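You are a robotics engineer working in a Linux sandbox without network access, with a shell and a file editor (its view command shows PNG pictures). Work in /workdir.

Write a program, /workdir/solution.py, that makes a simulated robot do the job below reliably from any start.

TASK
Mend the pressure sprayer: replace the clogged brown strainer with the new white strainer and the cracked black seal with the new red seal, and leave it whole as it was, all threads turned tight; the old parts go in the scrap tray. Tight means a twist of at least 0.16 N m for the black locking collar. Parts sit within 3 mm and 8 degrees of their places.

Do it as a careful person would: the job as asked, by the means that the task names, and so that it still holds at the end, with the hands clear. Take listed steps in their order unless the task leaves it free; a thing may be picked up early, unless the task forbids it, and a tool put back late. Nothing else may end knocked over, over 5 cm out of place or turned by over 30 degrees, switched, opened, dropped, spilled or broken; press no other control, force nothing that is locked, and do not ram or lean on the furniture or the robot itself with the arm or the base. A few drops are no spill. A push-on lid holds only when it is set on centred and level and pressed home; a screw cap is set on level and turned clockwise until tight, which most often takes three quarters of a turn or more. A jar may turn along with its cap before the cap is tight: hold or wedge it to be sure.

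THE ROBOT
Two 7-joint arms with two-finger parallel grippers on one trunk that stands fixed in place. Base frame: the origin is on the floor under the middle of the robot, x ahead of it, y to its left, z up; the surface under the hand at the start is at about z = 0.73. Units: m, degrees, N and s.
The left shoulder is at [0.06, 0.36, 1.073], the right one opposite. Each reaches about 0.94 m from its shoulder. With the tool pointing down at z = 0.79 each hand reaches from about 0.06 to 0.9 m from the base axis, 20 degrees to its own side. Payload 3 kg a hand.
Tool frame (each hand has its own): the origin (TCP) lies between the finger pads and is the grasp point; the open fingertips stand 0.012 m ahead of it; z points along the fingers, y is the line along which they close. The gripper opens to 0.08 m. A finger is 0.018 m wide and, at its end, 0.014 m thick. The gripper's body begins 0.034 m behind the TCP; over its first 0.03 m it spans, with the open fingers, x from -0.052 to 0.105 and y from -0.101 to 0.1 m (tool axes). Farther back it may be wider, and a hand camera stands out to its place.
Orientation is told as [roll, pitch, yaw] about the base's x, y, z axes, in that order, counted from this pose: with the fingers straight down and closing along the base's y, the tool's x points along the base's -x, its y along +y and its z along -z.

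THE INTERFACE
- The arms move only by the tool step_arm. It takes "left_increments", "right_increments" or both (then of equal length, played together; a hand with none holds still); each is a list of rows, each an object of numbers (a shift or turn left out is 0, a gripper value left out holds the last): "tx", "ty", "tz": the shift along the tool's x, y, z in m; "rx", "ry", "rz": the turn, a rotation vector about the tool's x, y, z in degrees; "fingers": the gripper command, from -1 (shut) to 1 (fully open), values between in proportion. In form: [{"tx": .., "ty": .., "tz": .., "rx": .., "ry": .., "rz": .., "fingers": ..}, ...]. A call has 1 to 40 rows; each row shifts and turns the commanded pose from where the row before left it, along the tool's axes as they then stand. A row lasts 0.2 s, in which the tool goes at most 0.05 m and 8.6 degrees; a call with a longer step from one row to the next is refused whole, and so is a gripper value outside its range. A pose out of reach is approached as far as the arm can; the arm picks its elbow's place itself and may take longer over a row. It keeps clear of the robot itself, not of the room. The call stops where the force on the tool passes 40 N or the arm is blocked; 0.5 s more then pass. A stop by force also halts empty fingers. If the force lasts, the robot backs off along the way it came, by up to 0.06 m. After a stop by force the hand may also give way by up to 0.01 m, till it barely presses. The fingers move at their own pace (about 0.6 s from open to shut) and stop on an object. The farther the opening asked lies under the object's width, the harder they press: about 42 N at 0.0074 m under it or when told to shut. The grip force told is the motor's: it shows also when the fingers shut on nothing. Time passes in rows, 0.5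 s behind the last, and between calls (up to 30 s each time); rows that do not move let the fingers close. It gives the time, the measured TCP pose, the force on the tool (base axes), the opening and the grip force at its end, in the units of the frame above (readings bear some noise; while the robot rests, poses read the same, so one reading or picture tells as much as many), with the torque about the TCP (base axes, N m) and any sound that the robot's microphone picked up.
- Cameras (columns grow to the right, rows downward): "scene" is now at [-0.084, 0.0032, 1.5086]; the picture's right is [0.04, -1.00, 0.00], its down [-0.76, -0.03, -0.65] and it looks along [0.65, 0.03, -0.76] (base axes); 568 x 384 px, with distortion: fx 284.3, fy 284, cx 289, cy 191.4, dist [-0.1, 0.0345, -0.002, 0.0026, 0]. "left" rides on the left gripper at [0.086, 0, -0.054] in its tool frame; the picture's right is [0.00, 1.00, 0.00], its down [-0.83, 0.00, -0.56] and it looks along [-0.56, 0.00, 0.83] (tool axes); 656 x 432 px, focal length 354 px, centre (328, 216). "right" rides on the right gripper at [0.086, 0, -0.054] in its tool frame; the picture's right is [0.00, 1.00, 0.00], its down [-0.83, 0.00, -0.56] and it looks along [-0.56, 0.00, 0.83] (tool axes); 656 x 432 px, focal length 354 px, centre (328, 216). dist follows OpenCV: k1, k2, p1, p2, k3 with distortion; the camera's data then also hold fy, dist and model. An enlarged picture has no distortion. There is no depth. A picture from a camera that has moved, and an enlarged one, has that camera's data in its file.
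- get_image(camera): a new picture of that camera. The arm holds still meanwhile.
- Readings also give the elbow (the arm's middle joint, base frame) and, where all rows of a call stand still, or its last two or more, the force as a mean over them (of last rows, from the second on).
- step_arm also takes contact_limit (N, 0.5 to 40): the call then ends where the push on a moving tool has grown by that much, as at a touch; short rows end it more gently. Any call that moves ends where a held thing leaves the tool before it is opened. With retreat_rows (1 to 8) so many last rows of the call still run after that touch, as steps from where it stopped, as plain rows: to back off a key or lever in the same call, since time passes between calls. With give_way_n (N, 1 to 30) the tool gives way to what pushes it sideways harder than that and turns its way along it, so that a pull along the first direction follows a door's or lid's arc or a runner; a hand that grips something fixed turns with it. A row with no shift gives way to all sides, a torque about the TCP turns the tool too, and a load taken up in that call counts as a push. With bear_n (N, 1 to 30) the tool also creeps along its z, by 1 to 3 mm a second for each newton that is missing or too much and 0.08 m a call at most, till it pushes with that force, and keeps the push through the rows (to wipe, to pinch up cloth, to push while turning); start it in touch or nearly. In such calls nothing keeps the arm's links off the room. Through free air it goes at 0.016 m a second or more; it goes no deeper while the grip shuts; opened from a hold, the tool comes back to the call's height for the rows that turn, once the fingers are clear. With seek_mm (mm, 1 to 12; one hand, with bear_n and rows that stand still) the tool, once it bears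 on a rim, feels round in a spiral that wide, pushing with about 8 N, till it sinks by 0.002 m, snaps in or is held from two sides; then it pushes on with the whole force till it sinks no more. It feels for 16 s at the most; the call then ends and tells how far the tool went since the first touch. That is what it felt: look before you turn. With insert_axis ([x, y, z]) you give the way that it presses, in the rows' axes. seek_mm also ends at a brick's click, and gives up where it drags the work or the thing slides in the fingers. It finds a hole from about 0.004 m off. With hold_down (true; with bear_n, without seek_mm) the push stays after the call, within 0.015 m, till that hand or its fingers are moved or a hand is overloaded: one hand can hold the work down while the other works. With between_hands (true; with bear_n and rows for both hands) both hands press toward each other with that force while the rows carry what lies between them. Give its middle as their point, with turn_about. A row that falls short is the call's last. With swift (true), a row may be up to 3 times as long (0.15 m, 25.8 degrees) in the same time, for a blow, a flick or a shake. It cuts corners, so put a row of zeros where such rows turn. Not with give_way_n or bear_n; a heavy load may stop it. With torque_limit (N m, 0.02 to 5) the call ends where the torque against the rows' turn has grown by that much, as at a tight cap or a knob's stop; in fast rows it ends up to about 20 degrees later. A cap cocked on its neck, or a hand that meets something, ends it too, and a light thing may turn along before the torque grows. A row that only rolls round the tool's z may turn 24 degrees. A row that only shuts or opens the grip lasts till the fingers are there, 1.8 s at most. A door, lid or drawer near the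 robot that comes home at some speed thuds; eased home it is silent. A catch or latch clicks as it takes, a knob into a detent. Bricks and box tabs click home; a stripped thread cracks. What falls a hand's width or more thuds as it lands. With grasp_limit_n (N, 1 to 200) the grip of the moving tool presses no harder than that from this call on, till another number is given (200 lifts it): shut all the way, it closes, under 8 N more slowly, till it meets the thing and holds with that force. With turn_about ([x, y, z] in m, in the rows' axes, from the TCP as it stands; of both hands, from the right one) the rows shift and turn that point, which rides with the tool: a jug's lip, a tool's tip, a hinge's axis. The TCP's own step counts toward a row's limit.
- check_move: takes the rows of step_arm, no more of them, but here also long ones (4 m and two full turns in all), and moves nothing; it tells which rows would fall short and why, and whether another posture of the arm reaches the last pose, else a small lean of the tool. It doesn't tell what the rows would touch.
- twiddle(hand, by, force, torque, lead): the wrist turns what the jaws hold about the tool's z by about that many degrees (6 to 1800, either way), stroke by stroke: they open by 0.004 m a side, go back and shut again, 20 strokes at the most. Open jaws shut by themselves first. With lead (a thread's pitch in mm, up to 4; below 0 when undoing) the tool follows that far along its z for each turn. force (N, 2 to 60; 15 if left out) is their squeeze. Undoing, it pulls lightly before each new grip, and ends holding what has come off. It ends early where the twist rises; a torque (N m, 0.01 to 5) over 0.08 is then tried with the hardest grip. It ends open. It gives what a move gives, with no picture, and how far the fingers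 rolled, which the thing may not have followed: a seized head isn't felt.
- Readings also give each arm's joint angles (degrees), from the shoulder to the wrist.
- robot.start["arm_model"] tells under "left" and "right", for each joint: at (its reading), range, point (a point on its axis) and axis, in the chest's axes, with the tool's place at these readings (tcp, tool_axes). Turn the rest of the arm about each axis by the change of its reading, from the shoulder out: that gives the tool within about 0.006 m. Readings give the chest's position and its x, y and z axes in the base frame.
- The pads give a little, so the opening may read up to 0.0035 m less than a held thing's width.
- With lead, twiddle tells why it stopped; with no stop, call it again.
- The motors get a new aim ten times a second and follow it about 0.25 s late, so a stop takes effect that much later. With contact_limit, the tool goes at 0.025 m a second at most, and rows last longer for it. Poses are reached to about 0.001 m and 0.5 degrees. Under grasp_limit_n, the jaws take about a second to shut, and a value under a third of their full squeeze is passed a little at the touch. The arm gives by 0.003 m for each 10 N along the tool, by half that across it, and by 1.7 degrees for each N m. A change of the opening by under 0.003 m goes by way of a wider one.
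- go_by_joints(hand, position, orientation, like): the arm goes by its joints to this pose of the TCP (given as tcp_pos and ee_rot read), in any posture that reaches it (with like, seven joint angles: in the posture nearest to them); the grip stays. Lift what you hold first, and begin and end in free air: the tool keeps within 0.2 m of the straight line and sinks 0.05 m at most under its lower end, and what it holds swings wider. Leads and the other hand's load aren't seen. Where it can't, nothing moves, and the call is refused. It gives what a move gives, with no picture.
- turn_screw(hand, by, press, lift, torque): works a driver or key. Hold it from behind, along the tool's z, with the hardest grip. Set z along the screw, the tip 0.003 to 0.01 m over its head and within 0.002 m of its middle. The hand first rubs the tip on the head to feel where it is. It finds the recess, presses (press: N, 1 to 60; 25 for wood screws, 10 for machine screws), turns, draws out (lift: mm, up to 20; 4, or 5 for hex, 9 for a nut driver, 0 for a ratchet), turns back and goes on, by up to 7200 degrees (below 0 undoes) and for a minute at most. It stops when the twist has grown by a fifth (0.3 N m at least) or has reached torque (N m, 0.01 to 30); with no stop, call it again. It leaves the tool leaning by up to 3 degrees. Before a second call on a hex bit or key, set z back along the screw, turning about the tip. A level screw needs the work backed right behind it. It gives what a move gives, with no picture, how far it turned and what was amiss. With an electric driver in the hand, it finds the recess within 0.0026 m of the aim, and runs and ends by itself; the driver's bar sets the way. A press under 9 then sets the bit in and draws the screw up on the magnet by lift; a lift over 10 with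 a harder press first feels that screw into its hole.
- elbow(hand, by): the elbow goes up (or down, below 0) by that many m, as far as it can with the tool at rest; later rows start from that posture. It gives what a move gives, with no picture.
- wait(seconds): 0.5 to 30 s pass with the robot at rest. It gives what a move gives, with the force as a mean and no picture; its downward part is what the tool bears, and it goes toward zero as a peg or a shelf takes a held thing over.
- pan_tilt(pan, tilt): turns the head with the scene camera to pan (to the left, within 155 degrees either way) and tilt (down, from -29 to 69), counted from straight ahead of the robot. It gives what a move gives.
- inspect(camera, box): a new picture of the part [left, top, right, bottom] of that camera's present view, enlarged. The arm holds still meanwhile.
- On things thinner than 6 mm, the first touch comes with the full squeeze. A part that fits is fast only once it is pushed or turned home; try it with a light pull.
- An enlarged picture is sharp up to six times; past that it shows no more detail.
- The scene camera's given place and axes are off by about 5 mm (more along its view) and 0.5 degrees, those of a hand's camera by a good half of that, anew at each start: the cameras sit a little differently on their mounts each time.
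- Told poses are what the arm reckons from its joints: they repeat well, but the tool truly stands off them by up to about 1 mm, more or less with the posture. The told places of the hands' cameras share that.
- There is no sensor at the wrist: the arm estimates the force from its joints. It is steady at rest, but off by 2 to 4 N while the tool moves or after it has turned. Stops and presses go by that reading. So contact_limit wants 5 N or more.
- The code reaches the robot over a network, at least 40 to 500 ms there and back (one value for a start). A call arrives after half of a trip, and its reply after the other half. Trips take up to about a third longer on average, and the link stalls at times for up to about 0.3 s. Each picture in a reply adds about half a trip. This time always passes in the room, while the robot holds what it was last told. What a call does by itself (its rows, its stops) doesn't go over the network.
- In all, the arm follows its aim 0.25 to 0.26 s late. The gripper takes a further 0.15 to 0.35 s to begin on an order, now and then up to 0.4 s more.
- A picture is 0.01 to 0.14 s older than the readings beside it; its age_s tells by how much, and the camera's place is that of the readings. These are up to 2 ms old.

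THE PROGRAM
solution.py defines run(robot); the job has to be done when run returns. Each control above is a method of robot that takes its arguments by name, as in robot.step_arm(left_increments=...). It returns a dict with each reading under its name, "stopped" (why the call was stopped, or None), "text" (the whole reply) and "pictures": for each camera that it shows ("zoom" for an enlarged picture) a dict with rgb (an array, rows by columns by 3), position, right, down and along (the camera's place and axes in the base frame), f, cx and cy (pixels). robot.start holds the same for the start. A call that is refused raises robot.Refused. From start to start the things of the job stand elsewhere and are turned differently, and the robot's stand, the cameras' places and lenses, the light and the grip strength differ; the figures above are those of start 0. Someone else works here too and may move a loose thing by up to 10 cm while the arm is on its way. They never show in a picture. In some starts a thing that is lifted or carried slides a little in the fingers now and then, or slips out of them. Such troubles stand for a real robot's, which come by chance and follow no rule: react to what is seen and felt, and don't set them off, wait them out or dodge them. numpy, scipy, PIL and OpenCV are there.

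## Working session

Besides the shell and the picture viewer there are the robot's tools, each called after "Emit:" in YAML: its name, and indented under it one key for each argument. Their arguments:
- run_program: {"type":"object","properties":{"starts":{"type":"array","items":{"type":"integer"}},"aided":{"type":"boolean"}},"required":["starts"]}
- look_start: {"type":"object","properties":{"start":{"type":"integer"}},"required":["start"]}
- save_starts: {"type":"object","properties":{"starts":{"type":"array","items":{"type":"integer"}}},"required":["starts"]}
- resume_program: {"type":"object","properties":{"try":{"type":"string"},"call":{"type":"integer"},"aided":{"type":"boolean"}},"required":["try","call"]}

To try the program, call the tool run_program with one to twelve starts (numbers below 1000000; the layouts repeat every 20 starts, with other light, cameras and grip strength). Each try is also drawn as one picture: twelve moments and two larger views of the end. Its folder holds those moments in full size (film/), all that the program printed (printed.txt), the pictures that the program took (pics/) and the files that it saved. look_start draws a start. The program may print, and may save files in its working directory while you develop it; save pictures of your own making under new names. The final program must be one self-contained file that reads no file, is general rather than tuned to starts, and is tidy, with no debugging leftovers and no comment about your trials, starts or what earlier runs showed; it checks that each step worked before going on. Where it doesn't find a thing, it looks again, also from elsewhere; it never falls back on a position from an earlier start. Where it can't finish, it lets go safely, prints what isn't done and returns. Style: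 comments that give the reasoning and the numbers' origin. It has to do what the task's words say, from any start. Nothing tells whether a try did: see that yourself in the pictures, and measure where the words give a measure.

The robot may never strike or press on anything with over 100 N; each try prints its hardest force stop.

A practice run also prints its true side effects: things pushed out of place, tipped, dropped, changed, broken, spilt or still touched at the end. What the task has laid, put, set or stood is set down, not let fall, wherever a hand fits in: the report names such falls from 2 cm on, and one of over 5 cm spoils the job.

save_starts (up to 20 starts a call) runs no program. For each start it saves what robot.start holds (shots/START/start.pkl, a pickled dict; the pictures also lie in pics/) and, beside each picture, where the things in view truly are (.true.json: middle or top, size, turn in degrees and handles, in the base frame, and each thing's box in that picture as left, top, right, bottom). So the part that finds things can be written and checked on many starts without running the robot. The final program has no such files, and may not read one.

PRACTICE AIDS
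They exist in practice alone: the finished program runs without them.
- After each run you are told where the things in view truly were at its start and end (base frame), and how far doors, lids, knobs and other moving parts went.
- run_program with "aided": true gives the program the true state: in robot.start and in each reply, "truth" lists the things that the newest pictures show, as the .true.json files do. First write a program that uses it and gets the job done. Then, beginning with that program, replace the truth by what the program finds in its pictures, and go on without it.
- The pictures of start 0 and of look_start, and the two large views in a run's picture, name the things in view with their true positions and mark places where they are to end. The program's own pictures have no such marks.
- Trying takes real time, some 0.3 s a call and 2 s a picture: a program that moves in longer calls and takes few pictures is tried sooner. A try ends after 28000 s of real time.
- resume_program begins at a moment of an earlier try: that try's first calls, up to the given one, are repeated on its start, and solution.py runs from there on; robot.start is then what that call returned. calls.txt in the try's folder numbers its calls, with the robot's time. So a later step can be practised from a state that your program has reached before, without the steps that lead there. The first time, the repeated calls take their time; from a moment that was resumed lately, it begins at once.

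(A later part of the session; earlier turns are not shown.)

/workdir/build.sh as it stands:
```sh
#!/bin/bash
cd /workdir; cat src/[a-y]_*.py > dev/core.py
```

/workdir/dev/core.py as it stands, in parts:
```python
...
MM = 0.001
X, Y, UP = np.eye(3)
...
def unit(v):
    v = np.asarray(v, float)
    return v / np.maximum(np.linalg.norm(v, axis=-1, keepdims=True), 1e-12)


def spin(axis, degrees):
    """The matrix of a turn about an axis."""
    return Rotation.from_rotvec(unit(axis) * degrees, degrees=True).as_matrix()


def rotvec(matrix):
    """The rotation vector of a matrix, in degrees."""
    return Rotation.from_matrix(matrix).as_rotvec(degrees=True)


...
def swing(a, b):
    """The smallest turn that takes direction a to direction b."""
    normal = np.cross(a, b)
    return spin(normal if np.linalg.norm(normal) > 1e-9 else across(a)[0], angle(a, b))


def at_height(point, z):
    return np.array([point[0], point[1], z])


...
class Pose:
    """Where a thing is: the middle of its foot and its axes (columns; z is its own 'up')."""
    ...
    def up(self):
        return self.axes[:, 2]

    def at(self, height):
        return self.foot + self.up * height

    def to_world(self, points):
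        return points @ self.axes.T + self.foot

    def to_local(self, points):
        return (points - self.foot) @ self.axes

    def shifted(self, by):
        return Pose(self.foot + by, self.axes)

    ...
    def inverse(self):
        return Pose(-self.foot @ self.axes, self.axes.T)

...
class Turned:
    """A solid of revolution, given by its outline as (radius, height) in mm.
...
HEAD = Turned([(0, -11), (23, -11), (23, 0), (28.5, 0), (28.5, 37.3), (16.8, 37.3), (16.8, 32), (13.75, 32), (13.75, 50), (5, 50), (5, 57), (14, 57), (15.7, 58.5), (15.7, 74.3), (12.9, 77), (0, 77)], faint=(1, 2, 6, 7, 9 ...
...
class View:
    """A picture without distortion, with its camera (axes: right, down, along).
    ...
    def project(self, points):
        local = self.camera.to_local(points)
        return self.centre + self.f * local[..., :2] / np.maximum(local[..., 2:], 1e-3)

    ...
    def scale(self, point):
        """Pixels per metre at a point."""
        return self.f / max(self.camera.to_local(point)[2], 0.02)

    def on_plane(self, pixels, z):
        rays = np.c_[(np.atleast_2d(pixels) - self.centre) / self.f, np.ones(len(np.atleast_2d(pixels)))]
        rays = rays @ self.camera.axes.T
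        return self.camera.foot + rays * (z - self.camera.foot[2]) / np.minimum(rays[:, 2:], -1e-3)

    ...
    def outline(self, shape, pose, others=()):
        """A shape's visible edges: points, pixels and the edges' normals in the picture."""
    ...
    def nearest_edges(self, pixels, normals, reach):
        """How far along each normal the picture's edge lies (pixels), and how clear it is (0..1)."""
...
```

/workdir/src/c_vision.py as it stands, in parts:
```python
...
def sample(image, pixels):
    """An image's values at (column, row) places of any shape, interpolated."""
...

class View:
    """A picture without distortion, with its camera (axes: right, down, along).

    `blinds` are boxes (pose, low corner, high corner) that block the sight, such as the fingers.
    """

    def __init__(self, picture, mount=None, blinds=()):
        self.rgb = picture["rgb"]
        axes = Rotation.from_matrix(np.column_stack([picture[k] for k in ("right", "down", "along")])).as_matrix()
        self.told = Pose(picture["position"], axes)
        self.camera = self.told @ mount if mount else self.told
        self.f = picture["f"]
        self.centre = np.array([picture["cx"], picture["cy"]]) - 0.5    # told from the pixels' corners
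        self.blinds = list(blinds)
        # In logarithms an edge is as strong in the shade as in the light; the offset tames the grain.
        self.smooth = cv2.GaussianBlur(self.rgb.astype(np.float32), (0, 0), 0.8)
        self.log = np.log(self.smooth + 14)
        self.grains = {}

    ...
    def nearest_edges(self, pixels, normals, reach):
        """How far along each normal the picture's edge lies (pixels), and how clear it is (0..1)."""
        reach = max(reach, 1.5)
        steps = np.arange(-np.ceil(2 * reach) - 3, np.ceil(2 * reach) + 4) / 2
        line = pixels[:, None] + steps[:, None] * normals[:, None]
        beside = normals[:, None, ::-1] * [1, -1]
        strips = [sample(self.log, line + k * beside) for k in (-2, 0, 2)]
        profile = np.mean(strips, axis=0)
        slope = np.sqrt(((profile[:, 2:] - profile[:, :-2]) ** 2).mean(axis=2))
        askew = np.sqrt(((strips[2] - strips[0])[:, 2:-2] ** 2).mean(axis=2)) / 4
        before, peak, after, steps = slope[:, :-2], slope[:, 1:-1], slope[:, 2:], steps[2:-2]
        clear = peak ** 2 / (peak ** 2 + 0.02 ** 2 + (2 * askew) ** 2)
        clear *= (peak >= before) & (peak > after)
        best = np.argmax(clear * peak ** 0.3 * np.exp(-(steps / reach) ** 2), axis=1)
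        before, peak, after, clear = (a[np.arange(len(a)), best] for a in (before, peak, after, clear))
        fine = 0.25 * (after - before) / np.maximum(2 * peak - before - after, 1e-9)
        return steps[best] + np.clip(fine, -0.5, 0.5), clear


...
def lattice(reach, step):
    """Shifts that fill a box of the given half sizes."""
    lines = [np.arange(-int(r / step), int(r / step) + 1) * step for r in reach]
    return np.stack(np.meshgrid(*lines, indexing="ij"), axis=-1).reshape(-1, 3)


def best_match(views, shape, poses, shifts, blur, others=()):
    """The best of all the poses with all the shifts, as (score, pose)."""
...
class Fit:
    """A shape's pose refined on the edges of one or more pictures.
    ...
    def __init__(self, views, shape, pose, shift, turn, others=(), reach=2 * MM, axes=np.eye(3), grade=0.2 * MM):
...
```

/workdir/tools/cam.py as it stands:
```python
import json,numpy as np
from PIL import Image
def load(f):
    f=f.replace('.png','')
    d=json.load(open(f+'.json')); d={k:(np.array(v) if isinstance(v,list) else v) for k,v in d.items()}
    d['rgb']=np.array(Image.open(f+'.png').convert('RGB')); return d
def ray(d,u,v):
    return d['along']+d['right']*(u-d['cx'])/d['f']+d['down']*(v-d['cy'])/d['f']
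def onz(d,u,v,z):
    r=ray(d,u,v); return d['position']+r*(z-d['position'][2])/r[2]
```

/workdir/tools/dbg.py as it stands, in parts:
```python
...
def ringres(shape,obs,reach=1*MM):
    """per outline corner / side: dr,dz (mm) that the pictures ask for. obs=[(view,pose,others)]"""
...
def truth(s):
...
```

View /tmp/a.png

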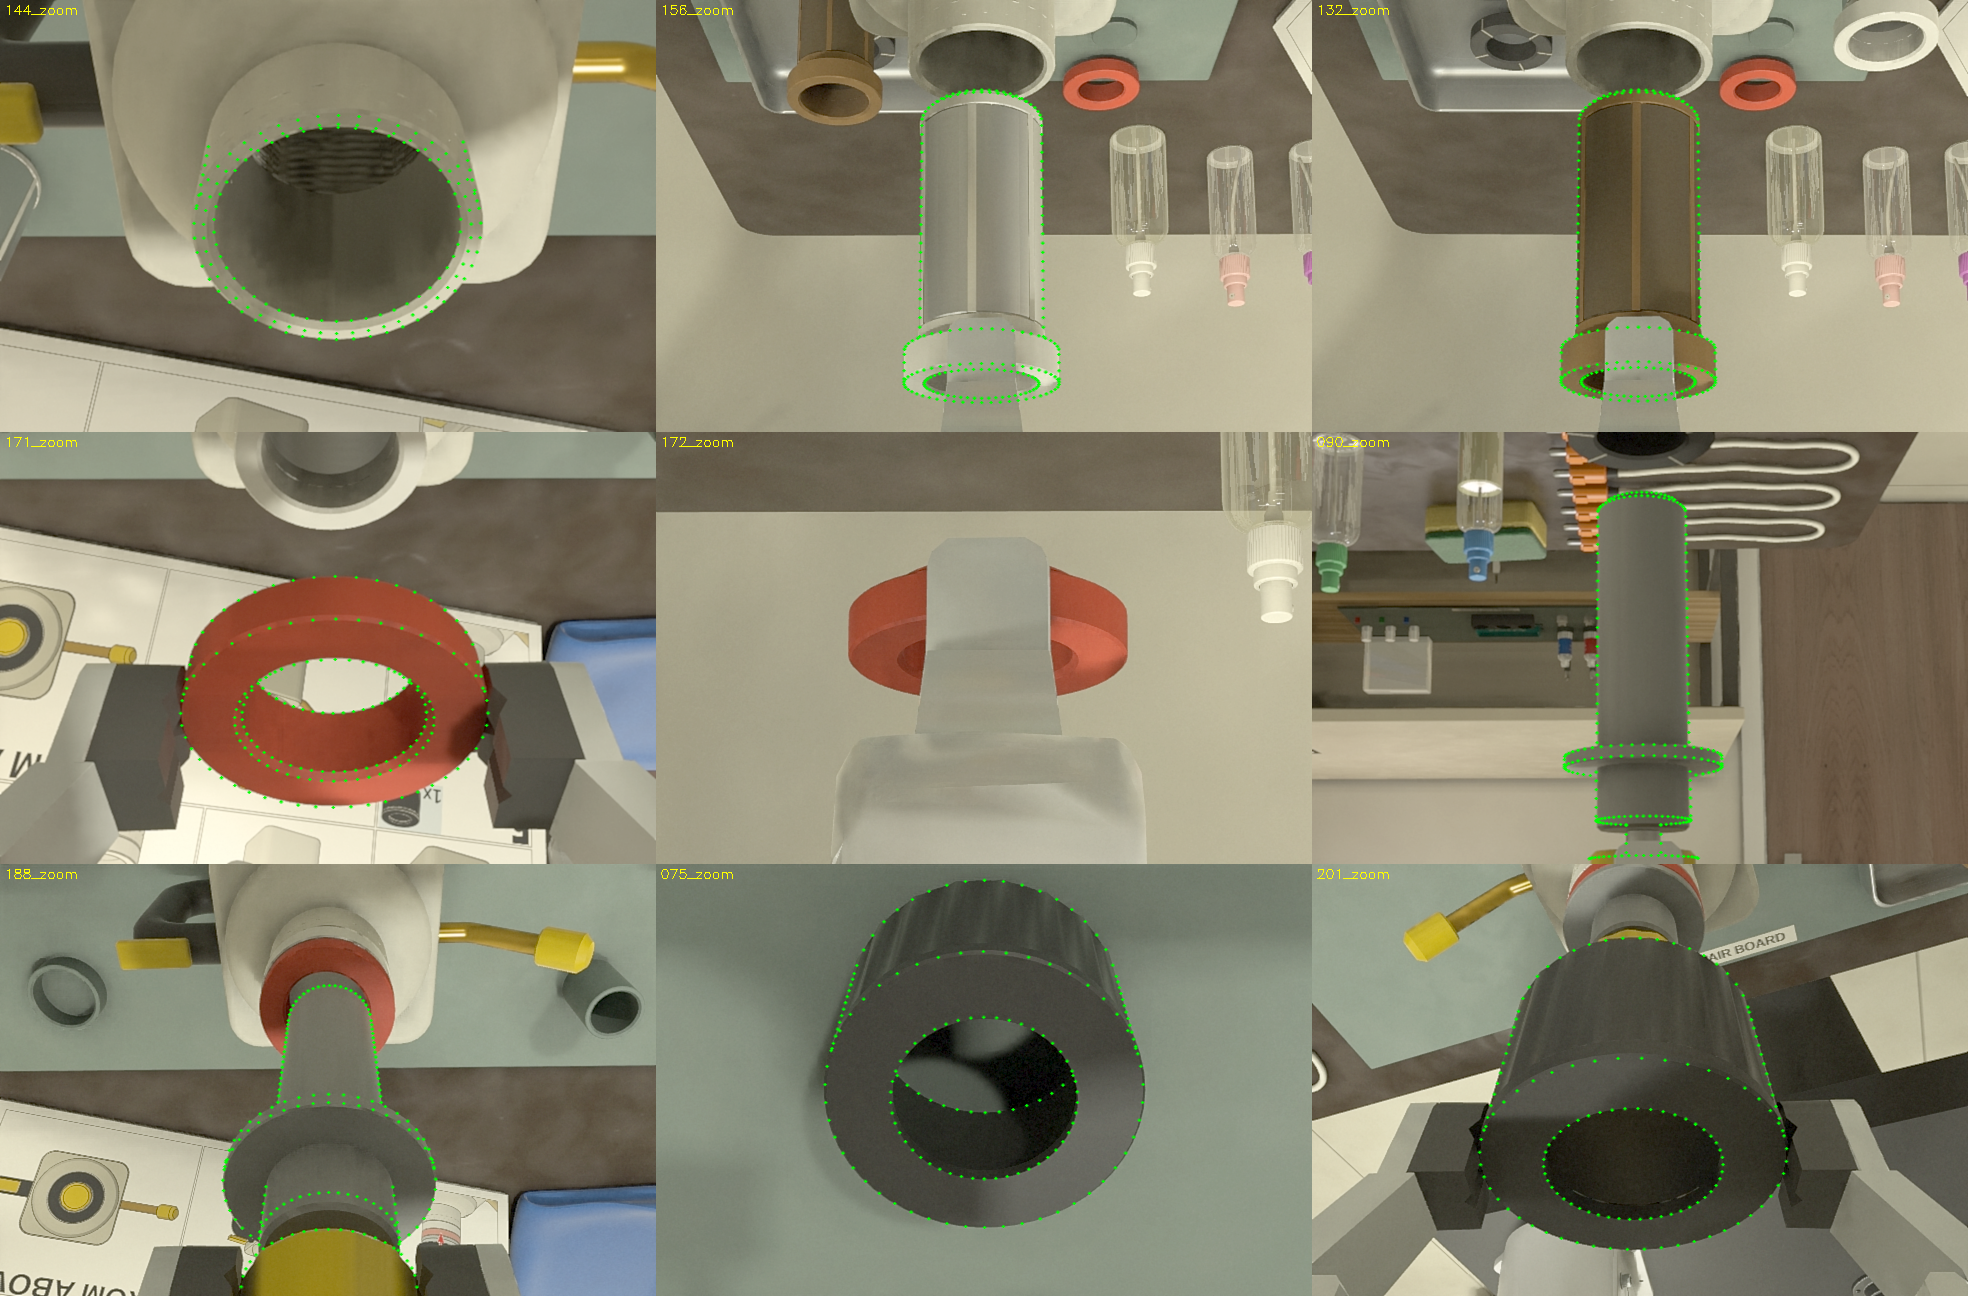

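```bash
cd /workdir && cat > /tmp/t4.py <<'E'
from dbg import *
np.set_printoptions(precision=3)
for s in range(0,20,3):
    d=pickle.load(open(f'shots/{s}/start.pkl','rb')); o=[]
    for h in ('left','right'):
        p=d['pictures'][h]; T=Pose(d[h+'_tcp_pos'],Rotation.from_euler('xyz',d[h+'_ee_rot'],degrees=True).as_matrix()@np.diag([-1.,1,-1]))
        m=T.inverse()@View(p).told; o+=[m.foot,m.up,round(p['f'],1),p['cx'],'dist' in p]
    print(s,*o,d['head pan, tilt'])
print([k for k in d])
for s in (7,11,15,18):
    d=pickle.load(open(f'runs/009_start{s}/data.pkl','rb'))
    v=View([e for e in d['D'] if e['tag']=='sD'][0]['pic'])
    g=v.smooth.mean(2); o=[]
    for r in (20,150,280):
        c=np.argmin(np.diff(g[r,:220])); o.append(v.on_plane([c,r],.73)[0,:2])
    print(s,d['T']['black locking collar']['centre'],o)
print(sorted(truth(7)))
E
./py /tmp/t4.py; grep -n "turn=\|rz" runs/006_start0/*.py runs/007_start0/*.py 2>/dev/null | head; sed -n 5,12p runs/006_start0/calls.txt | cut -c1-250
```

```text
0 [ 0.086  0.001 -0.055] [-0.563 -0.002  0.827] 354.4 328.0 False [ 0.087  0.001 -0.054] [-0.562 -0.001  0.827] 354.4 328.0 False [2.3, 49.2]
3 [ 0.086 -0.    -0.055] [-0.562 -0.001  0.827] 354.4 328.0 False [ 0.086 -0.002 -0.054] [-0.562 -0.001  0.827] 354.4 328.0 False [3.1, 49.5]
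6 [ 0.087 -0.    -0.055] [-0.563  0.001  0.827] 354.4 328.0 False [ 0.087 -0.001 -0.054] [-0.562  0.001  0.827] 354.4 328.0 False [7.4, 45.8]
9 [ 0.087  0.    -0.055] [-0.563  0.002  0.826] 354.4 328.0 False [ 0.087  0.    -0.054] [-0.562  0.001  0.827] 354.4 328.0 False [5.3, 50.1]
12 [ 0.086 -0.001 -0.055] [-0.563 -0.001  0.826] 354.4 328.0 False [ 0.085 -0.001 -0.054] [-0.562 -0.     0.827] 354.4 328.0 False [0.8, 51.3]
15 [ 0.087  0.    -0.055] [-0.563  0.001  0.826] 354.4 328.0 False [ 0.088 -0.001 -0.054] [-0.563  0.001  0.826] 354.4 328.0 False [-7.1, 46.8]
18 [ 0.086  0.001 -0.055] [-0.562  0.001  0.827] 354.4 328.0 False [ 0.087  0.001 -0.054] [-0.561  0.001  0.828] 354.4 328.0 False [3.9, 54.7]
['stopped', 'text', 'time_s', 'left_tcp_pos', 'left_ee_rot', 'left_ft_force', 'left_wrist_torque', 'left_gripper_width', 'left_grasp_force', 'left_joint angles', 'left_elbow', 'right_tcp_pos', 'right_ee_rot', 'right_ft_force', 'right_wrist_torque', 'right_gripper_width', 'right_grasp_force', 'right_joint angles', 'right_elbow', 'chest position', 'chest axes', 'head pan, tilt', 'pictures', 'arm_model']
7 [0.555, 0.14, 0.922] [array([ 0.394, -0.427]), array([ 0.543, -0.427]), array([ 0.747, -0.426])]
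11 [0.405, 0.14, 0.922] [array([ 0.242, -0.424]), array([ 0.391, -0.425]), array([ 0.594, -0.424])]
15 [0.605, 0.09, 0.922] [array([ 0.438, -0.476]), array([ 0.588, -0.475]), array([ 0.791, -0.476])]
18 [0.405, 0.14, 0.922] [array([ 0.242, -0.43 ]), array([ 0.392, -0.43 ]), array([ 0.595, -0.432])]
['black locking collar', 'dip tube of the white head', 'new red seal', 'new white strainer', 'pink spray button', 'pink spray head', 'pink-topped spray bottle', 'pressure sprayer tank', 'purple spray button', 'purple spray head', 'scrap tray', 'white spray button', 'white spray head', 'white-topped spray bottle', 'yellow-handled air pump']
runs/006_start0/solution.py:40:    def move(s,h,p=None,e=None,step=0.04,turn=8,fingers=None,settle=0,**kw):
runs/006_start0/solution.py:49:            row={k:float(v) for k,v in zip(('tx','ty','tz','rx','ry','rz'),[*t,*rv]) if abs(v)>1e-9 or k=='tz'}
runs/006_start0/solution.py:74:    b.move(h,N+Z*1.0,0); b.move(h,e=-200,turn=20)
runs/006_start0/solution.py:77:    b.move(h,N+Z*0.9505,70,turn=8); b.show(h); b.truth('collar','tank')
runs/006_start0/solution.py:78:    b.grip(h,0.075); b.move(h,e=-200,turn=20); b.move(h,N+Z*0.9475,settle=1);  b.grip(h,0)
runs/006_start0/solution.py:79:    b.move(h,N+Z*0.9505,70,turn=15); b.show(h); b.truth('collar','tank')
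runs/006_start0/solution.py:82:      b.grip(h,0.075); b.move(h,e=-200,turn=20); b.move(h,N+Z*0.9475,settle=1);  b.grip(h,0)
runs/006_start0/solution.py:92:    b.move(h,e=0,turn=20); b.img(h)
runs/007_start0/solution.py:40:    def move(s,h,p=None,e=None,step=0.04,turn=8,fingers=None,settle=0,**kw):
runs/007_start0/solution.py:49:            row={k:float(v) for k,v in zip(('tx','ty','tz','rx','ry','rz'),[*t,*rv]) if abs(v)>1e-9 or k=='tz'}
5 11.8 s step_arm
6 19.5 s step_arm
7 21.1 s step_arm
8 24.8 s step_arm
9 26.1 s step_arm
10 28.6 s step_arm
11 33.2 s step_arm
12 34.9 s step_arm
```

```bash
cd /workdir && cat > /tmp/t4.py <<'E'
from dbg import *
np.set_printoptions(precision=2)
for s in (15,):
    d=pickle.load(open(f'runs/009_start{s}/data.pkl','rb'))
    for e in d['D']:
        if e['h']=='scene' or e['tag'][:2]=='s_': continue
        m=Pose(e['pos'],e['rot']).inverse()@View(e['pic']).told
        print(e['h'],e['tag'],m.foot/MM,np.degrees(np.arctan2(m.up[:2],m.up[2])),e['pos']/MM)
E
./py /tmp/t4.py
```

```text
right far0 [ 87.5  -0.7 -53.3] [-34.22   0.07] [ 605.3   90.3 1140. ]
right n0 [ 87.7  -0.8 -53.8] [-34.26   0.05] [ 605.1   89.7 1015.2]
right n90 [ 86.89   1.46 -53.55] [-34.27  -0.12] [ 605.3   89.7 1015. ]
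right n180 [ 84.91   1.   -53.6 ] [-34.13  -0.07] [ 605.    89.8 1014.7]
right far180 [ 84.71   0.51 -53.55] [-34.18   0.03] [ 605.2   89.7 1140.9]
right far90 [ 86.9    1.55 -53.7 ] [-34.24   0.01] [ 604.9   89.5 1140.6]
right tilt [ 86.86   1.79 -54.08] [-34.26  -0.01] [ 605.9   37.9 1011.7]
right sA [ 86.98   1.4  -53.89] [-34.22   0.02] [ 707.9   39.5 1114.3]
right sB [ 86.88   1.6  -53.84] [-34.24  -0.07] [ 806.2 -410.3 1120.5]
right sC [ 87.19   1.03 -53.83] [-34.26   0.01] [ 804.8 -356.  1127.4]
right sD [ 87.2   -0.89 -53.2 ] [-34.21   0.07] [ 554.  -209.9 1121.6]
right new white strainer [ 86.98  -0.98 -53.13] [-34.17   0.09] [ 554.  -209.9 1121.6]
right new red seal [ 87.1   -0.99 -53.21] [-34.17   0.1 ] [ 554.  -209.9 1121.6]
left far0 [ 86.8   0.2 -55.3] [-34.28   0.06] [ 605.3   90.1 1139.4]
left n0 [ 87.   -0.1 -55.1] [-34.27   0.06] [ 604.9   90.4 1014.8]
left n90 [ 86.3   -0.7  -55.25] [-34.13   0.07] [ 605.2   90.  1014.5]
left n180 [ 85.61   0.06 -55.2 ] [-34.15   0.06] [ 605.1   90.6 1014.7]
left far180 [ 85.8    0.05 -54.95] [-34.16   0.01] [ 604.6   90.3 1140. ]
left far90 [ 86.3   -0.54 -55.05] [-34.16   0.09] [ 604.7   90.3 1139.4]
left tilt [ 85.32  -0.91 -54.79] [-34.17   0.05] [ 605.3  142.1 1011.3]
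```

```bash
cd /workdir && python3 - <<'E'
import re
s=open('src/c_vision.py').read()
s=s.replace('''    def __init__(self, picture, mount=None, blinds=()):
        self.rgb = picture["rgb"]
        axes = Rotation.from_matrix(np.column_stack([picture[k] for k in ("right", "down", "along")])).as_matrix()
        self.told = Pose(picture["position"], axes)
        self.camera = self.told @ mount if mount else self.told
''','''    def __init__(self, picture, camera=None, blinds=()):
        self.rgb = picture["rgb"]
        self.camera = camera or camera_of(picture)
''').replace('''class View:''','''def camera_of(picture):
    axes = np.column_stack([picture[k] for k in ("right", "down", "along")])
    return Pose(picture["position"], Rotation.from_matrix(axes).as_matrix())


class View:''')
open('src/c_vision.py','w').write(s)
E
cat > /tmp/t1.py <<'E'
from dbg import *
obs=[]
NOM=Pose([.086,0,-.054],np.column_stack([[0,1,0],unit([-.827,0,-.5625]),unit([-.5625,0,.827])]))
def calib(d,h,tags):
    N=np.r_[d['T']['black locking collar']['centre'][:2],0.9033]
    E=[e for e in d['D'] if e['h']==h and e['tag'] in tags]
    V=[View(e['pic']) for e in E]; mount=NOM; pose=Pose(N); TT=[Pose(e['pos'],e['rot']) for e in E]
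    for it in range(2):
        F=[]
        for v,t in zip(V,TT):
            v.camera=t@mount
            p=pose
            if it==0: sc,p=best_match([v],HEAD,[pose],lattice([.012,.012,.006],1.5*MM)@v.camera.axes.T,1*MM)
            F.append(Fit([v],HEAD,p,0.01,0))
        loc=[v.camera.to_local(f.pose.at(0.05)) for v,f in zip(V,F)]
        W=[np.linalg.cholesky(np.linalg.inv(np.linalg.inv(f.weight)+np.eye(3)*(0.2*MM)**2)).T for f in F]
        M=lambda x:NOM@Pose(x[:3],Rotation.from_rotvec(x[3:6]).as_matrix())
        def res(x):
            return np.r_[np.concatenate([w@((t@M(x)).to_world(l)-x[6:]) for t,l,w in zip(TT,loc,W)]),x[:3]/0.004,x[3:6]/0.004]
        r=least_squares(res,np.r_[np.zeros(6),pose.at(0.05)],x_scale=1e-3); x=r.x
        mount=M(x); pose=Pose(x[6:]-UP*0.05)
    for v,t in zip(V,TT): v.camera=t@mount
    return mount,pose,(pose.foot-N)/MM,r.cost,V,x
if __name__=='__main__':
  MT={}
  for s in (7,11,15,18):
    d=pickle.load(open(f'runs/009_start{s}/data.pkl','rb'))
    for h in ('right','left'):
        m,pose,e,c,V,x=calib(d,h,('far0','n0','n90','n180','far180','far90','tilt')); obs+=[(v,pose,()) for v in V]; MT[s,h]=(m.foot,m.axes)
        b=calib(d,h,('far0','n0','n180','tilt'))
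        print(s,h,e,'%.1f'%c,np.degrees(x[3:6]),'| 4 views',b[2],(b[0].foot-m.foot)/MM,np.degrees(b[5]-x)[3:6])
  ringres(HEAD,obs,1.5*MM); pickle.dump(MT,open('/tmp/mounts.pkl','wb'))
E
./py /tmp/t1.py
```

```text
7 right [-0.06  0.08 -1.47] 37.1 [-0.32  0.11  0.08] | 4 views [-0.07 -0.02 -1.32] [0.09 0.11 0.12] [-0.05 -0.06 -0.04]
7 left [ 0.71 -0.27 -1.25] 37.4 [ 0.1  -0.01 -0.  ] | 4 views [ 0.72 -0.16 -1.07] [-0.04 -0.53  0.08] [-0.01  0.19  0.13]
11 right [ 0.26 -0.22 -0.97] 26.7 [-0.03 -0.04  0.  ] | 4 views [ 0.21 -0.48 -0.55] [-0.02  0.14 -0.32] [-0.03 -0.11 -0.1 ]
11 left [ 1.01  0.17 -1.26] 35.6 [-0.29 -0.05 -0.05] | 4 views [ 0.96  0.09 -1.25] [-0.27  0.22  0.18] [ 0.07 -0.07 -0.05]
15 right [ 0.19 -0.12 -1.83] 32.4 [-0.01  0.13  0.1 ] | 4 views [ 0.25 -0.14 -1.84] [0.07 0.24 0.31] [-0.04 -0.07 -0.05]
15 left [ 0.05  0.1  -1.26] 29.6 [-0.11 -0.18 -0.1 ] | 4 views [ 0.09  0.15 -1.11] [-0.01 -0.07  0.17] [-0.04  0.04  0.02]
18 right [ 0.55 -0.95 -1.07] 32.3 [-0.2   0.12  0.11] | 4 views [ 0.35 -0.99 -0.88] [-0.65  0.3  -0.26] [ 0.21 -0.08 -0.06]
18 left [ 0.39  0.84 -0.33] 35.6 [-0.22 -0.01 -0.02] | 4 views [ 0.25  0.69 -0.46] [-0.51  0.14  0.29] [ 0.17 -0.07 -0.04]
('ring', 3, 28.5, 0.0) n 1016 dr,dz [-0.11  0.08] found 0.75
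('ring', 4, 28.5, 37.3) n 2129 dr,dz [0.04 0.18] found 0.69
('ring', 5, 16.8, 37.3) n 1634 dr,dz [0.03 0.12] found 0.66
('ring', 8, 13.8, 50.0) n 1077 dr,dz [0.12 0.35] found 0.51
('ring', 12, 15.7, 58.5) n 1195 dr,dz [-0.04  0.23] found 0.61
('ring', 13, 15.7, 74.3) n 2360 dr,dz [-0.15  0.02] found 0.50
('ring', 14, 12.9, 77.0) n 2688 dr,dz [-0.08  0.33] found 0.46
('side', 0, 5.0, 0) n 24 dr,dz [0.12 0.  ] found 0.12
('side', 0, 13.7, 0) n 234 dr,dz [ 0.06 -0.  ] found 0.53
('side', 0, 13.8, 0) n 240 dr,dz [-0.02 -0.  ] found 0.55
('side', 0, 15.7, 0) n 672 dr,dz [0.03 0.  ] found 0.64
('side', 0, 28.5, 0) n 1456 dr,dz [0.07 0.  ] found 0.72
```

```bash
cd /workdir && python3 - <<'E'
s=open('src/c_vision.py').read()
s=s.replace('''        strips = [sample(self.log, line + k * beside) for k in (-2, 0, 2)]
        profile = np.mean(strips, axis=0)
''','''        strips = np.array([sample(self.smooth, line + k * beside) for k in (-2, 0, 2)])
        strips /= strips.mean(axis=(0, 2), keepdims=True) + 14      # logarithms would draw edges to their dark side
        profile = strips.mean(axis=0)
''')
open('src/c_vision.py','w').write(s)
E
./py /tmp/t1.py
```

```text
7 right [-0.07  0.09 -1.43] 50.5 [-0.27  0.11  0.08] | 4 views [-0.09  0.01 -1.24] [0.02 0.07 0.17] [-0.04 -0.04 -0.03]
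7 left [ 0.72 -0.27 -1.25] 45.4 [ 0.14 -0.02 -0.  ] | 4 views [ 0.72 -0.14 -1.09] [-0.02 -0.53  0.13] [-0.01  0.19  0.13]
11 right [ 0.26 -0.22 -0.86] 29.9 [ 0.   -0.02  0.01] | 4 views [ 0.18 -0.46 -0.48] [-0.05  0.09 -0.24] [-0.02 -0.1  -0.09]
11 left [ 1.03  0.16 -1.27] 43.6 [-0.25 -0.06 -0.06] | 4 views [ 0.96  0.08 -1.12] [-0.35  0.19  0.07] [ 0.09 -0.07 -0.04]
15 right [ 0.19 -0.12 -1.73] 40.5 [0.02 0.13 0.1 ] | 4 views [ 0.23 -0.12 -1.73] [-0.01  0.17  0.33] [-0.02 -0.05 -0.04]
15 left [ 0.05  0.1  -1.22] 32.4 [-0.08 -0.19 -0.11] | 4 views [ 0.09  0.15 -1.05] [-0.01 -0.06  0.15] [-0.04  0.03  0.02]
18 right [ 0.54 -0.96 -1.06] 53.0 [-0.12  0.12  0.11] | 4 views [ 0.31 -0.97 -0.89] [-0.7   0.27 -0.18] [ 0.23 -0.06 -0.04]
18 left [ 0.4   0.84 -0.4 ] 47.6 [-0.18 -0.01 -0.02] | 4 views [ 0.24  0.68 -0.39] [-0.58  0.12  0.21] [ 0.17 -0.07 -0.04]
('ring', 3, 28.5, 0.0) n 1017 dr,dz [-0.04  0.12] found 0.76
('ring', 4, 28.5, 37.3) n 2129 dr,dz [0.04 0.21] found 0.68
('ring', 5, 16.8, 37.3) n 1634 dr,dz [0.03 0.16] found 0.66
('ring', 8, 13.8, 50.0) n 1075 dr,dz [0.07 0.3 ] found 0.51
('ring', 12, 15.7, 58.5) n 1195 dr,dz [-0.04  0.3 ] found 0.67
('ring', 13, 15.7, 74.3) n 2361 dr,dz [-0.15  0.06] found 0.50
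('ring', 14, 12.9, 77.0) n 2688 dr,dz [-0.09  0.45] found 0.53
('side', 0, 5.0, 0) n 24 dr,dz [0.13 0.  ] found 0.12
('side', 0, 13.7, 0) n 238 dr,dz [-0.06 -0.  ] found 0.56
('side', 0, 13.8, 0) n 236 dr,dz [-0.01 -0.  ] found 0.73
('side', 0, 15.7, 0) n 672 dr,dz [-0.03 -0.  ] found 0.71
('side', 0, 28.5, 0) n 1456 dr,dz [ 0.13 -0.  ] found 0.73
```

```bash
cd /workdir && cat > /tmp/t5.py <<'E'
import sys; sys.path.insert(0,'/tmp')
from t1 import *
sets=[]
for s in (7,11,15,18):
    d=pickle.load(open(f'runs/009_start{s}/data.pkl','rb'))
    for h in ('right','left'):
        tags=('far0','n0','n90','n180','far180','far90','tilt')
        m,pose,e,c,V,x=calib(d,h,tags); N=pose.foot-e*MM
        O=[]
        for v,e in zip(V,[e for e in d['D'] if e['h']==h and e['tag'] in tags]):
            p=Fit([v],HEAD,pose,.01,0).pose
            P,px,n=v.outline(HEAD,p); mi,c=v.nearest_edges(px,n,.6*MM*v.scale(P[0])); L=p.to_local(P)
            r=np.hypot(*L[:,:2].T); D=np.hypot(HEAD.outline[:,0]-r[:,None],HEAD.outline[:,1]-L[:,2:]); k=D.argmin(1); ring=D.min(1)<1e-6
            k=np.where(ring,k,16+np.searchsorted([.01,.015,.02,.025],r))
            O.append((v,Pose(e['pos'],e['rot']),L,k,px+mi[:,None]*n,n,c,camera_of(e['pic'])@NOM.inverse()))
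        sets.append((s,h,x,N,O))
for told in (0,1):
  for freef in (0,1):
    def res(z):
        sh=z[:42].reshape(21,2); out=[sh.ravel()/.5,[sh[20,0]/.003,(sh[3,1]+sh[4,1])/.003]]
        for i,(s,h,x,N,O) in enumerate(sets):
            y=z[42+10*i:52+10*i]; m=NOM@Pose(y[:3]*MM,Rotation.from_rotvec(y[3:6],degrees=True).as_matrix()); out+=[y[:3]/4,y[3:6]/.25,[y[9]/(2 if freef else .001)]]
            for v,t,L,k,q,n,c,t2 in O:
                W=L+(unit(L*[1,1,0])*sh[k,:1]+UP*sh[k,1:])*MM+N+y[6:9]*MM
                l=((t2 if told else t)@m).to_local(W); e=((v.centre+v.f*(1+y[9]/100)*l[:,:2]/l[:,2:]-q)*n).sum(1)/v.f*l[:,2]/MM
                out.append(np.sqrt(c)*np.arcsinh(e/.2)*.3)
        return np.concatenate(out)
    z=np.r_[np.zeros(42),np.concatenate([np.r_[x[:3]/MM,np.degrees(x[3:6]),(x[6:]-UP*.05-N)/MM,0] for s,h,x,N,O in sets])]
    r=least_squares(res,z,max_nfev=8); print('told',told,'freef',freef,r.cost); Y_=r.x[42:].reshape(8,10); print(Y_[:,8],Y_[:,9])
    if told: print((np.vstack([HEAD.outline/MM,[[5,0],[13.75,0],[15.7,0],[23,0],[28.5,0]]])+r.x[:42].reshape(21,2))[[3,4,5,8,12,13,14,17,18,20]].T)
E
./py /tmp/t5.py
```

```text
told 0 freef 0 463.78144470381136
[-0.55 -0.4  -0.01 -0.27 -0.83 -0.21 -0.9   0.67] [-0. -0. -0. -0. -0. -0. -0. -0.]
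told 0 freef 1 447.21982181600947
[-0.4  -0.29  0.09 -0.14 -0.69 -0.1  -0.63  0.79] [-1.19 -1.19 -0.85 -0.94 -1.02 -0.81 -1.68 -0.91]
told 1 freef 0 403.77920731088193
[-0.23  0.85 -0.02  0.2  -0.72  1.14 -1.3   1.07] [-0. -0. -0. -0. -0. -0. -0. -0.]
[[28.19 28.26 16.61 13.58 15.39 15.36 12.59 13.61 15.53 28.5 ]
 [ 0.02 37.28 37.14 49.91 58.36 73.89 76.96  0.    0.01 -0.04]]
told 1 freef 1 384.3770588711333
[-0.1   0.98  0.13  0.33 -0.33  1.27 -1.06  1.21] [-1.1  -1.25 -1.19 -0.91 -1.14 -0.92 -1.6  -1.21]
[[28.28 28.34 16.65 13.62 15.42 15.4  12.62 13.64 15.57 28.5 ]
 [ 0.05 37.25 37.1  49.85 58.27 73.79 76.88  0.    0.01 -0.01]]
```

```bash
cd /workdir && cat > src/b_shapes.py <<'E'
# ---------------------------------------------------------------------------- the things
NECK = Turned([(0, -20), (23, -20), (23, 0), (20.5, 0), (19.5, -1.5), (19.5, -19), (0, -19)], faint=(1, 5))
STRAINER = Turned([(0, 0), (16.7, 0), (18.5, 1.6), (18.5, 75), (23, 75), (23, 85), (17.5, 85), (16.5, 84), (16.5, 2), (0, 2)], faint=(3, 8))
SEAL = Turned([(14, 0), (16, 0), (16, 4), (23, 4), (23, 12), (15, 12), (14, 11)], faint=(2,))
KNOB = [(13.6, 99), (5, 99), (5, 106), (14, 106), (15.5, 107.4), (15.5, 123), (12.6, 126), (0, 126)]
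PUMP = Turned([(0, 0), (11.5, 0), (13.5, 2), (13.5, 78), (23, 78), (23, 81), (13.6, 81)] + KNOB, faint=(3, 6, 8, 9, 10))
COLLAR = Turned([(24.5, 0), (28.4, 0), (28.4, 37.2), (16.6, 37.2), (16.6, 32), (24.5, 32)], faint=(4, 5))
HEAD = Turned([(0, 0), (28.4, 0), (28.4, 37.2), (16.6, 37.2), (16.6, 32), (13.6, 32)] + [(r, z - 49.1) for r, z in KNOB], faint=(4, 5, 7, 8, 9))


E
cat > src/d_hands.py <<'E'
# ---------------------------------------------------------------------------- the hands

FINGERS_DOWN = np.diag([-1.0, 1.0, -1.0])
FINGERTIP = 12 * MM             # ahead of the TCP
PALM = 34 * MM                  # behind the TCP
WIDE_OPEN = 80 * MM


class Trouble(Exception):
    """A step cannot be finished."""


def tool_axes(yaw, pointing=-UP):
    return swing(-UP, pointing) @ spin(UP, yaw) @ FINGERS_DOWN


def enlarge(robot, name, whole, point, size):
    """A picture `size` m high around a point of a camera's whole view; enlarged ones have no distortion."""
    limits = np.array(whole.rgb.shape[1::-1], float)
    half = np.clip(size * whole.scale(point) / limits[1], 1 / 6, 1) * limits / 2    # sharp up to six times
    middle = np.clip(whole.project(point), half, limits - half)
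    box = [round(float(v)) for v in np.r_[middle - half, middle + half]]
    return robot.inspect(camera=name, box=box)["pictures"]["zoom"]


class Hand:
    """One arm with its gripper and camera. `aim` is the commanded pose, `pose` the measured one."""

    def __init__(self, robot, name):
        self.robot, self.name = robot, name
        self.side = 1 if name == "left" else -1
        self.shoulder = np.array(robot.start["chest position"]) + [0.06, 0.36 * self.side, 0]
        self.read(robot.start)
        self.aim = self.pose
        self.lens = robot.start["pictures"][name]
        self.mount = self.pose.inverse() @ camera_of(self.lens)

    def read(self, reply):
        turn = Rotation.from_euler("xyz", reply[self.name + "_ee_rot"], degrees=True).as_matrix()
        self.pose = Pose(reply[self.name + "_tcp_pos"], turn @ FINGERS_DOWN)
        self.width = reply[self.name + "_gripper_width"]
        self.force = np.array(reply.get(self.name + "_mean force", reply[self.name + "_ft_force"]))
        self.twist = reply[self.name + "_wrist_torque"][2]
        self.stopped = reply["stopped"]
        return reply

    def easy_yaw(self, point):
        """The yaw at which the last joint (-209 to 119 degrees, mirrored on the left) is mid-range."""
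        reach = point - self.shoulder
        return np.degrees(np.arctan2(reach[1], reach[0])) - 45 * self.side

    def angles(self, pose):
        """A pose's tilt and yaw, counted so that no way between two poses crosses the last joint's stop."""
        tilt = swing(-UP, pose.up)
        easy = self.easy_yaw(pose.foot)
        yaw = rotvec(tilt.T @ pose.axes @ FINGERS_DOWN)[2]
        return np.r_[rotvec(tilt)[:2], (yaw - easy + 180) % 360 - 180 + easy]

    def rows(self, poses, pace=0.04, roll=20):
        """The rows that lead from the aim through the poses, at most `pace` m or `roll` degrees each."""
        rows, last = [], self.aim
        for goal in poses:
            start, way = last.foot, goal.foot - last.foot
            first = self.angles(last)
            change = self.angles(goal) - first
            only_rolls = np.abs(change[:2]).max() < 1e-6 and np.linalg.norm(np.cross(way, goal.up)) < 1e-9
            turned = np.linalg.norm(change[:2]) + abs(change[2])
            count = int(max(np.linalg.norm(way) / pace, turned / (roll if only_rolls else min(roll, 8.4)))) + 1
            for share in np.arange(1, count + 1) / count:
                *tilt, yaw = first + change * share
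                tilt = Rotation.from_rotvec([*tilt, 0], degrees=True).as_matrix()
                pose = Pose(start + way * share, tilt @ tool_axes(yaw))
                step = last.inverse() @ pose
                numbers = np.round(np.r_[step.foot, rotvec(step.axes)], 7).tolist()
                rows.append(dict(zip(("tx", "ty", "tz", "rx", "ry", "rz"), numbers)))
                last = pose
        return rows

    def play(self, rows, **options):
        """Run rows; False if they were stopped or fell short."""
        for first in range(0, len(rows), 40):
            reply = self.read(self.robot.step_arm(**{self.name + "_increments": rows[first:first + 40]}, **options))
            if self.stopped or "out of reach" in reply["text"]:
                return False
        return True

    def move(self, *poses, pace=0.04, roll=20, **options):
        """Go straight from pose to pose; False if the hand did not get there."""
        start = self.aim
        if self.play(self.rows(poses, pace, roll), **options):
            self.aim = poses[-1]
            return True
        self.aim = self.pose
        if "row's line" in (self.stopped or "") and len(poses) == 1:     # a touch leaves the aim on its line
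            way = unit(poses[0].foot - start.foot)
            self.aim = start.shifted(way * (way @ (self.pose.foot - start.foot)))
        return False

    def rest(self, seconds=0.5):
        self.read(self.robot.wait(seconds=seconds))

    def open(self, width=WIDE_OPEN):
        self.play([{"fingers": 2 * min(width / WIDE_OPEN, 1.0) - 1}])

    def shut(self, squeeze):
        self.play([{"fingers": -1}], grasp_limit_n=squeeze)

    def look(self, point, size):
        """An enlarged view around a point. The camera is placed by the tool's pose and the calibrated mount."""
        self.rest()
        camera = self.pose @ self.mount
        half = self.width / 2
        fingers = [(self.pose, np.array([-depth, min(side * half, side * outer), -0.05]),
                    np.array([depth, max(side * half, side * outer), tip]))
                   for side in (-1, 1)
                   for depth, outer, tip in ((0.0095, half + 0.016, FINGERTIP + MM), (0.012, half + 0.03, -0.005))]
        view = View(enlarge(self.robot, self.name, View(self.lens, camera), point, size), camera, fingers)
        view.tool = self.pose
        return view


E
cat > dev/aid.py <<'E'
# ---- dev helpers
import pickle
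LOG=open('log.txt','w')
def log(*a):
    print(*[np.round(x,2).tolist() if isinstance(x,np.ndarray) else (round(float(x),3) if isinstance(x,(float,np.floating)) else x) for x in a],file=LOG,flush=True)
class Spy:
    def __init__(s,r):
        s.r=r; s.start=r.start; s.Refused=r.Refused; s.T={}; s.t=0; s.n=0; s.fresh=set(); s.note(r.start)
    def note(s,x):
        s.fresh={t['name'] for t in x.get('truth') or []}
        for t in x.get('truth') or []: s.T[t['name']]=t
        s.t=x.get('time_s',s.t); s.last=x
    def __getattr__(s,k):
        def f(**kw):
            s.n+=1
            x=getattr(s.r,k)(**kw); s.note(x)
            L=[l[:170] for l in x['text'].split('\n') if l and not l.startswith(('left_','right_','time_s','chest','head pan','left joints allow','right joints allow'))]
            if L and k not in ('inspect','get_image','wait'): log('   #%d %.0fs'%(s.n,s.t),k,' | '.join(L))
            return x
        return f
E
cat > dev/exp1.py <<'E'
def run(robot):
    r=Spy(robot); L,R=Hand(r,'left'),Hand(r,'right')
    L.move(Pose([.35,.5,1.12],tool_axes(0))); R.move(Pose([.35,-.3,1.15],tool_axes(0))); r.get_image(camera='scene')
    N=np.array(r.T['black locking collar']['centre']); C=lambda n:np.array(r.T[n]['centre'])
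    def err(h): return (h.pose.foot-h.aim.foot)/MM,rotvec(h.pose.axes@h.aim.axes.T)
    R.move(Pose(at_height(N+[.08,-.2,0],1.1),tool_axes(90))); log('err',*err(R))
    for i in range(3): R.rest(); log('rest',r.t,*err(R))
    for d in ([.3,0,0],[.3,0,0],[0,-.5,0],[-1,1,0],[0,0,-1],[0,0,-10]):
        R.move(R.aim.shifted(np.array(d)*MM)); e=err(R); R.rest(); log('step',d,r.t,e[0],*err(R))
    r.get_image(camera='right')
    for n,top in (('new white strainer',.0425),('new red seal',.006)):
        if n not in r.T or (r.T[n].get('tilt') or 0)>3 or abs(C(n)[1]-N[1])<.15 or abs(C(n)[1]-N[1])>.3: log('skip',n); continue
        c=C(n); g=c+UP*(top+.005); A=tool_axes(90 if n[4]=='w' or c[1]-N[1]>-.24 else -75)
        R.move(Pose(at_height(g,1.05),A)); r.get_image(camera='right'); log(n,'high',(C(n)-c)/MM)
        R.open(.066)
        for z in (.12,.08,.04,.02): R.move(Pose(g+UP*z,A)); log(' at',z,(C(n)-c)/MM)
        if np.linalg.norm(C(n)-c)>.004: R.move(Pose(at_height(g,1.05),A)); continue
        R.move(Pose(g,A),contact_limit=8); R.shut(20); r.get_image(camera='right')
        o=[]
        for p in (g+UP*.02,g+UP*.1,at_height(g,1.1),at_height(N,1.1),at_height(g,1.1),g+UP*.1,g+UP*.01):
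            R.move(Pose(p,A)); o.append((r.t,np.round(R.pose.to_local(C(n))/MM).tolist(),r.T[n].get('tilt'),round(R.width/MM,1)))
        log(' carried',o)
        R.move(Pose(g,A),contact_limit=6); R.open(.066); R.move(Pose(at_height(g,1.08),A))
E
./build.sh; cat dev/core.py dev/aid.py dev/exp1.py > solution.py; python3 -c "import solution"; rm -f log.txt
```

```text
(no output)
```

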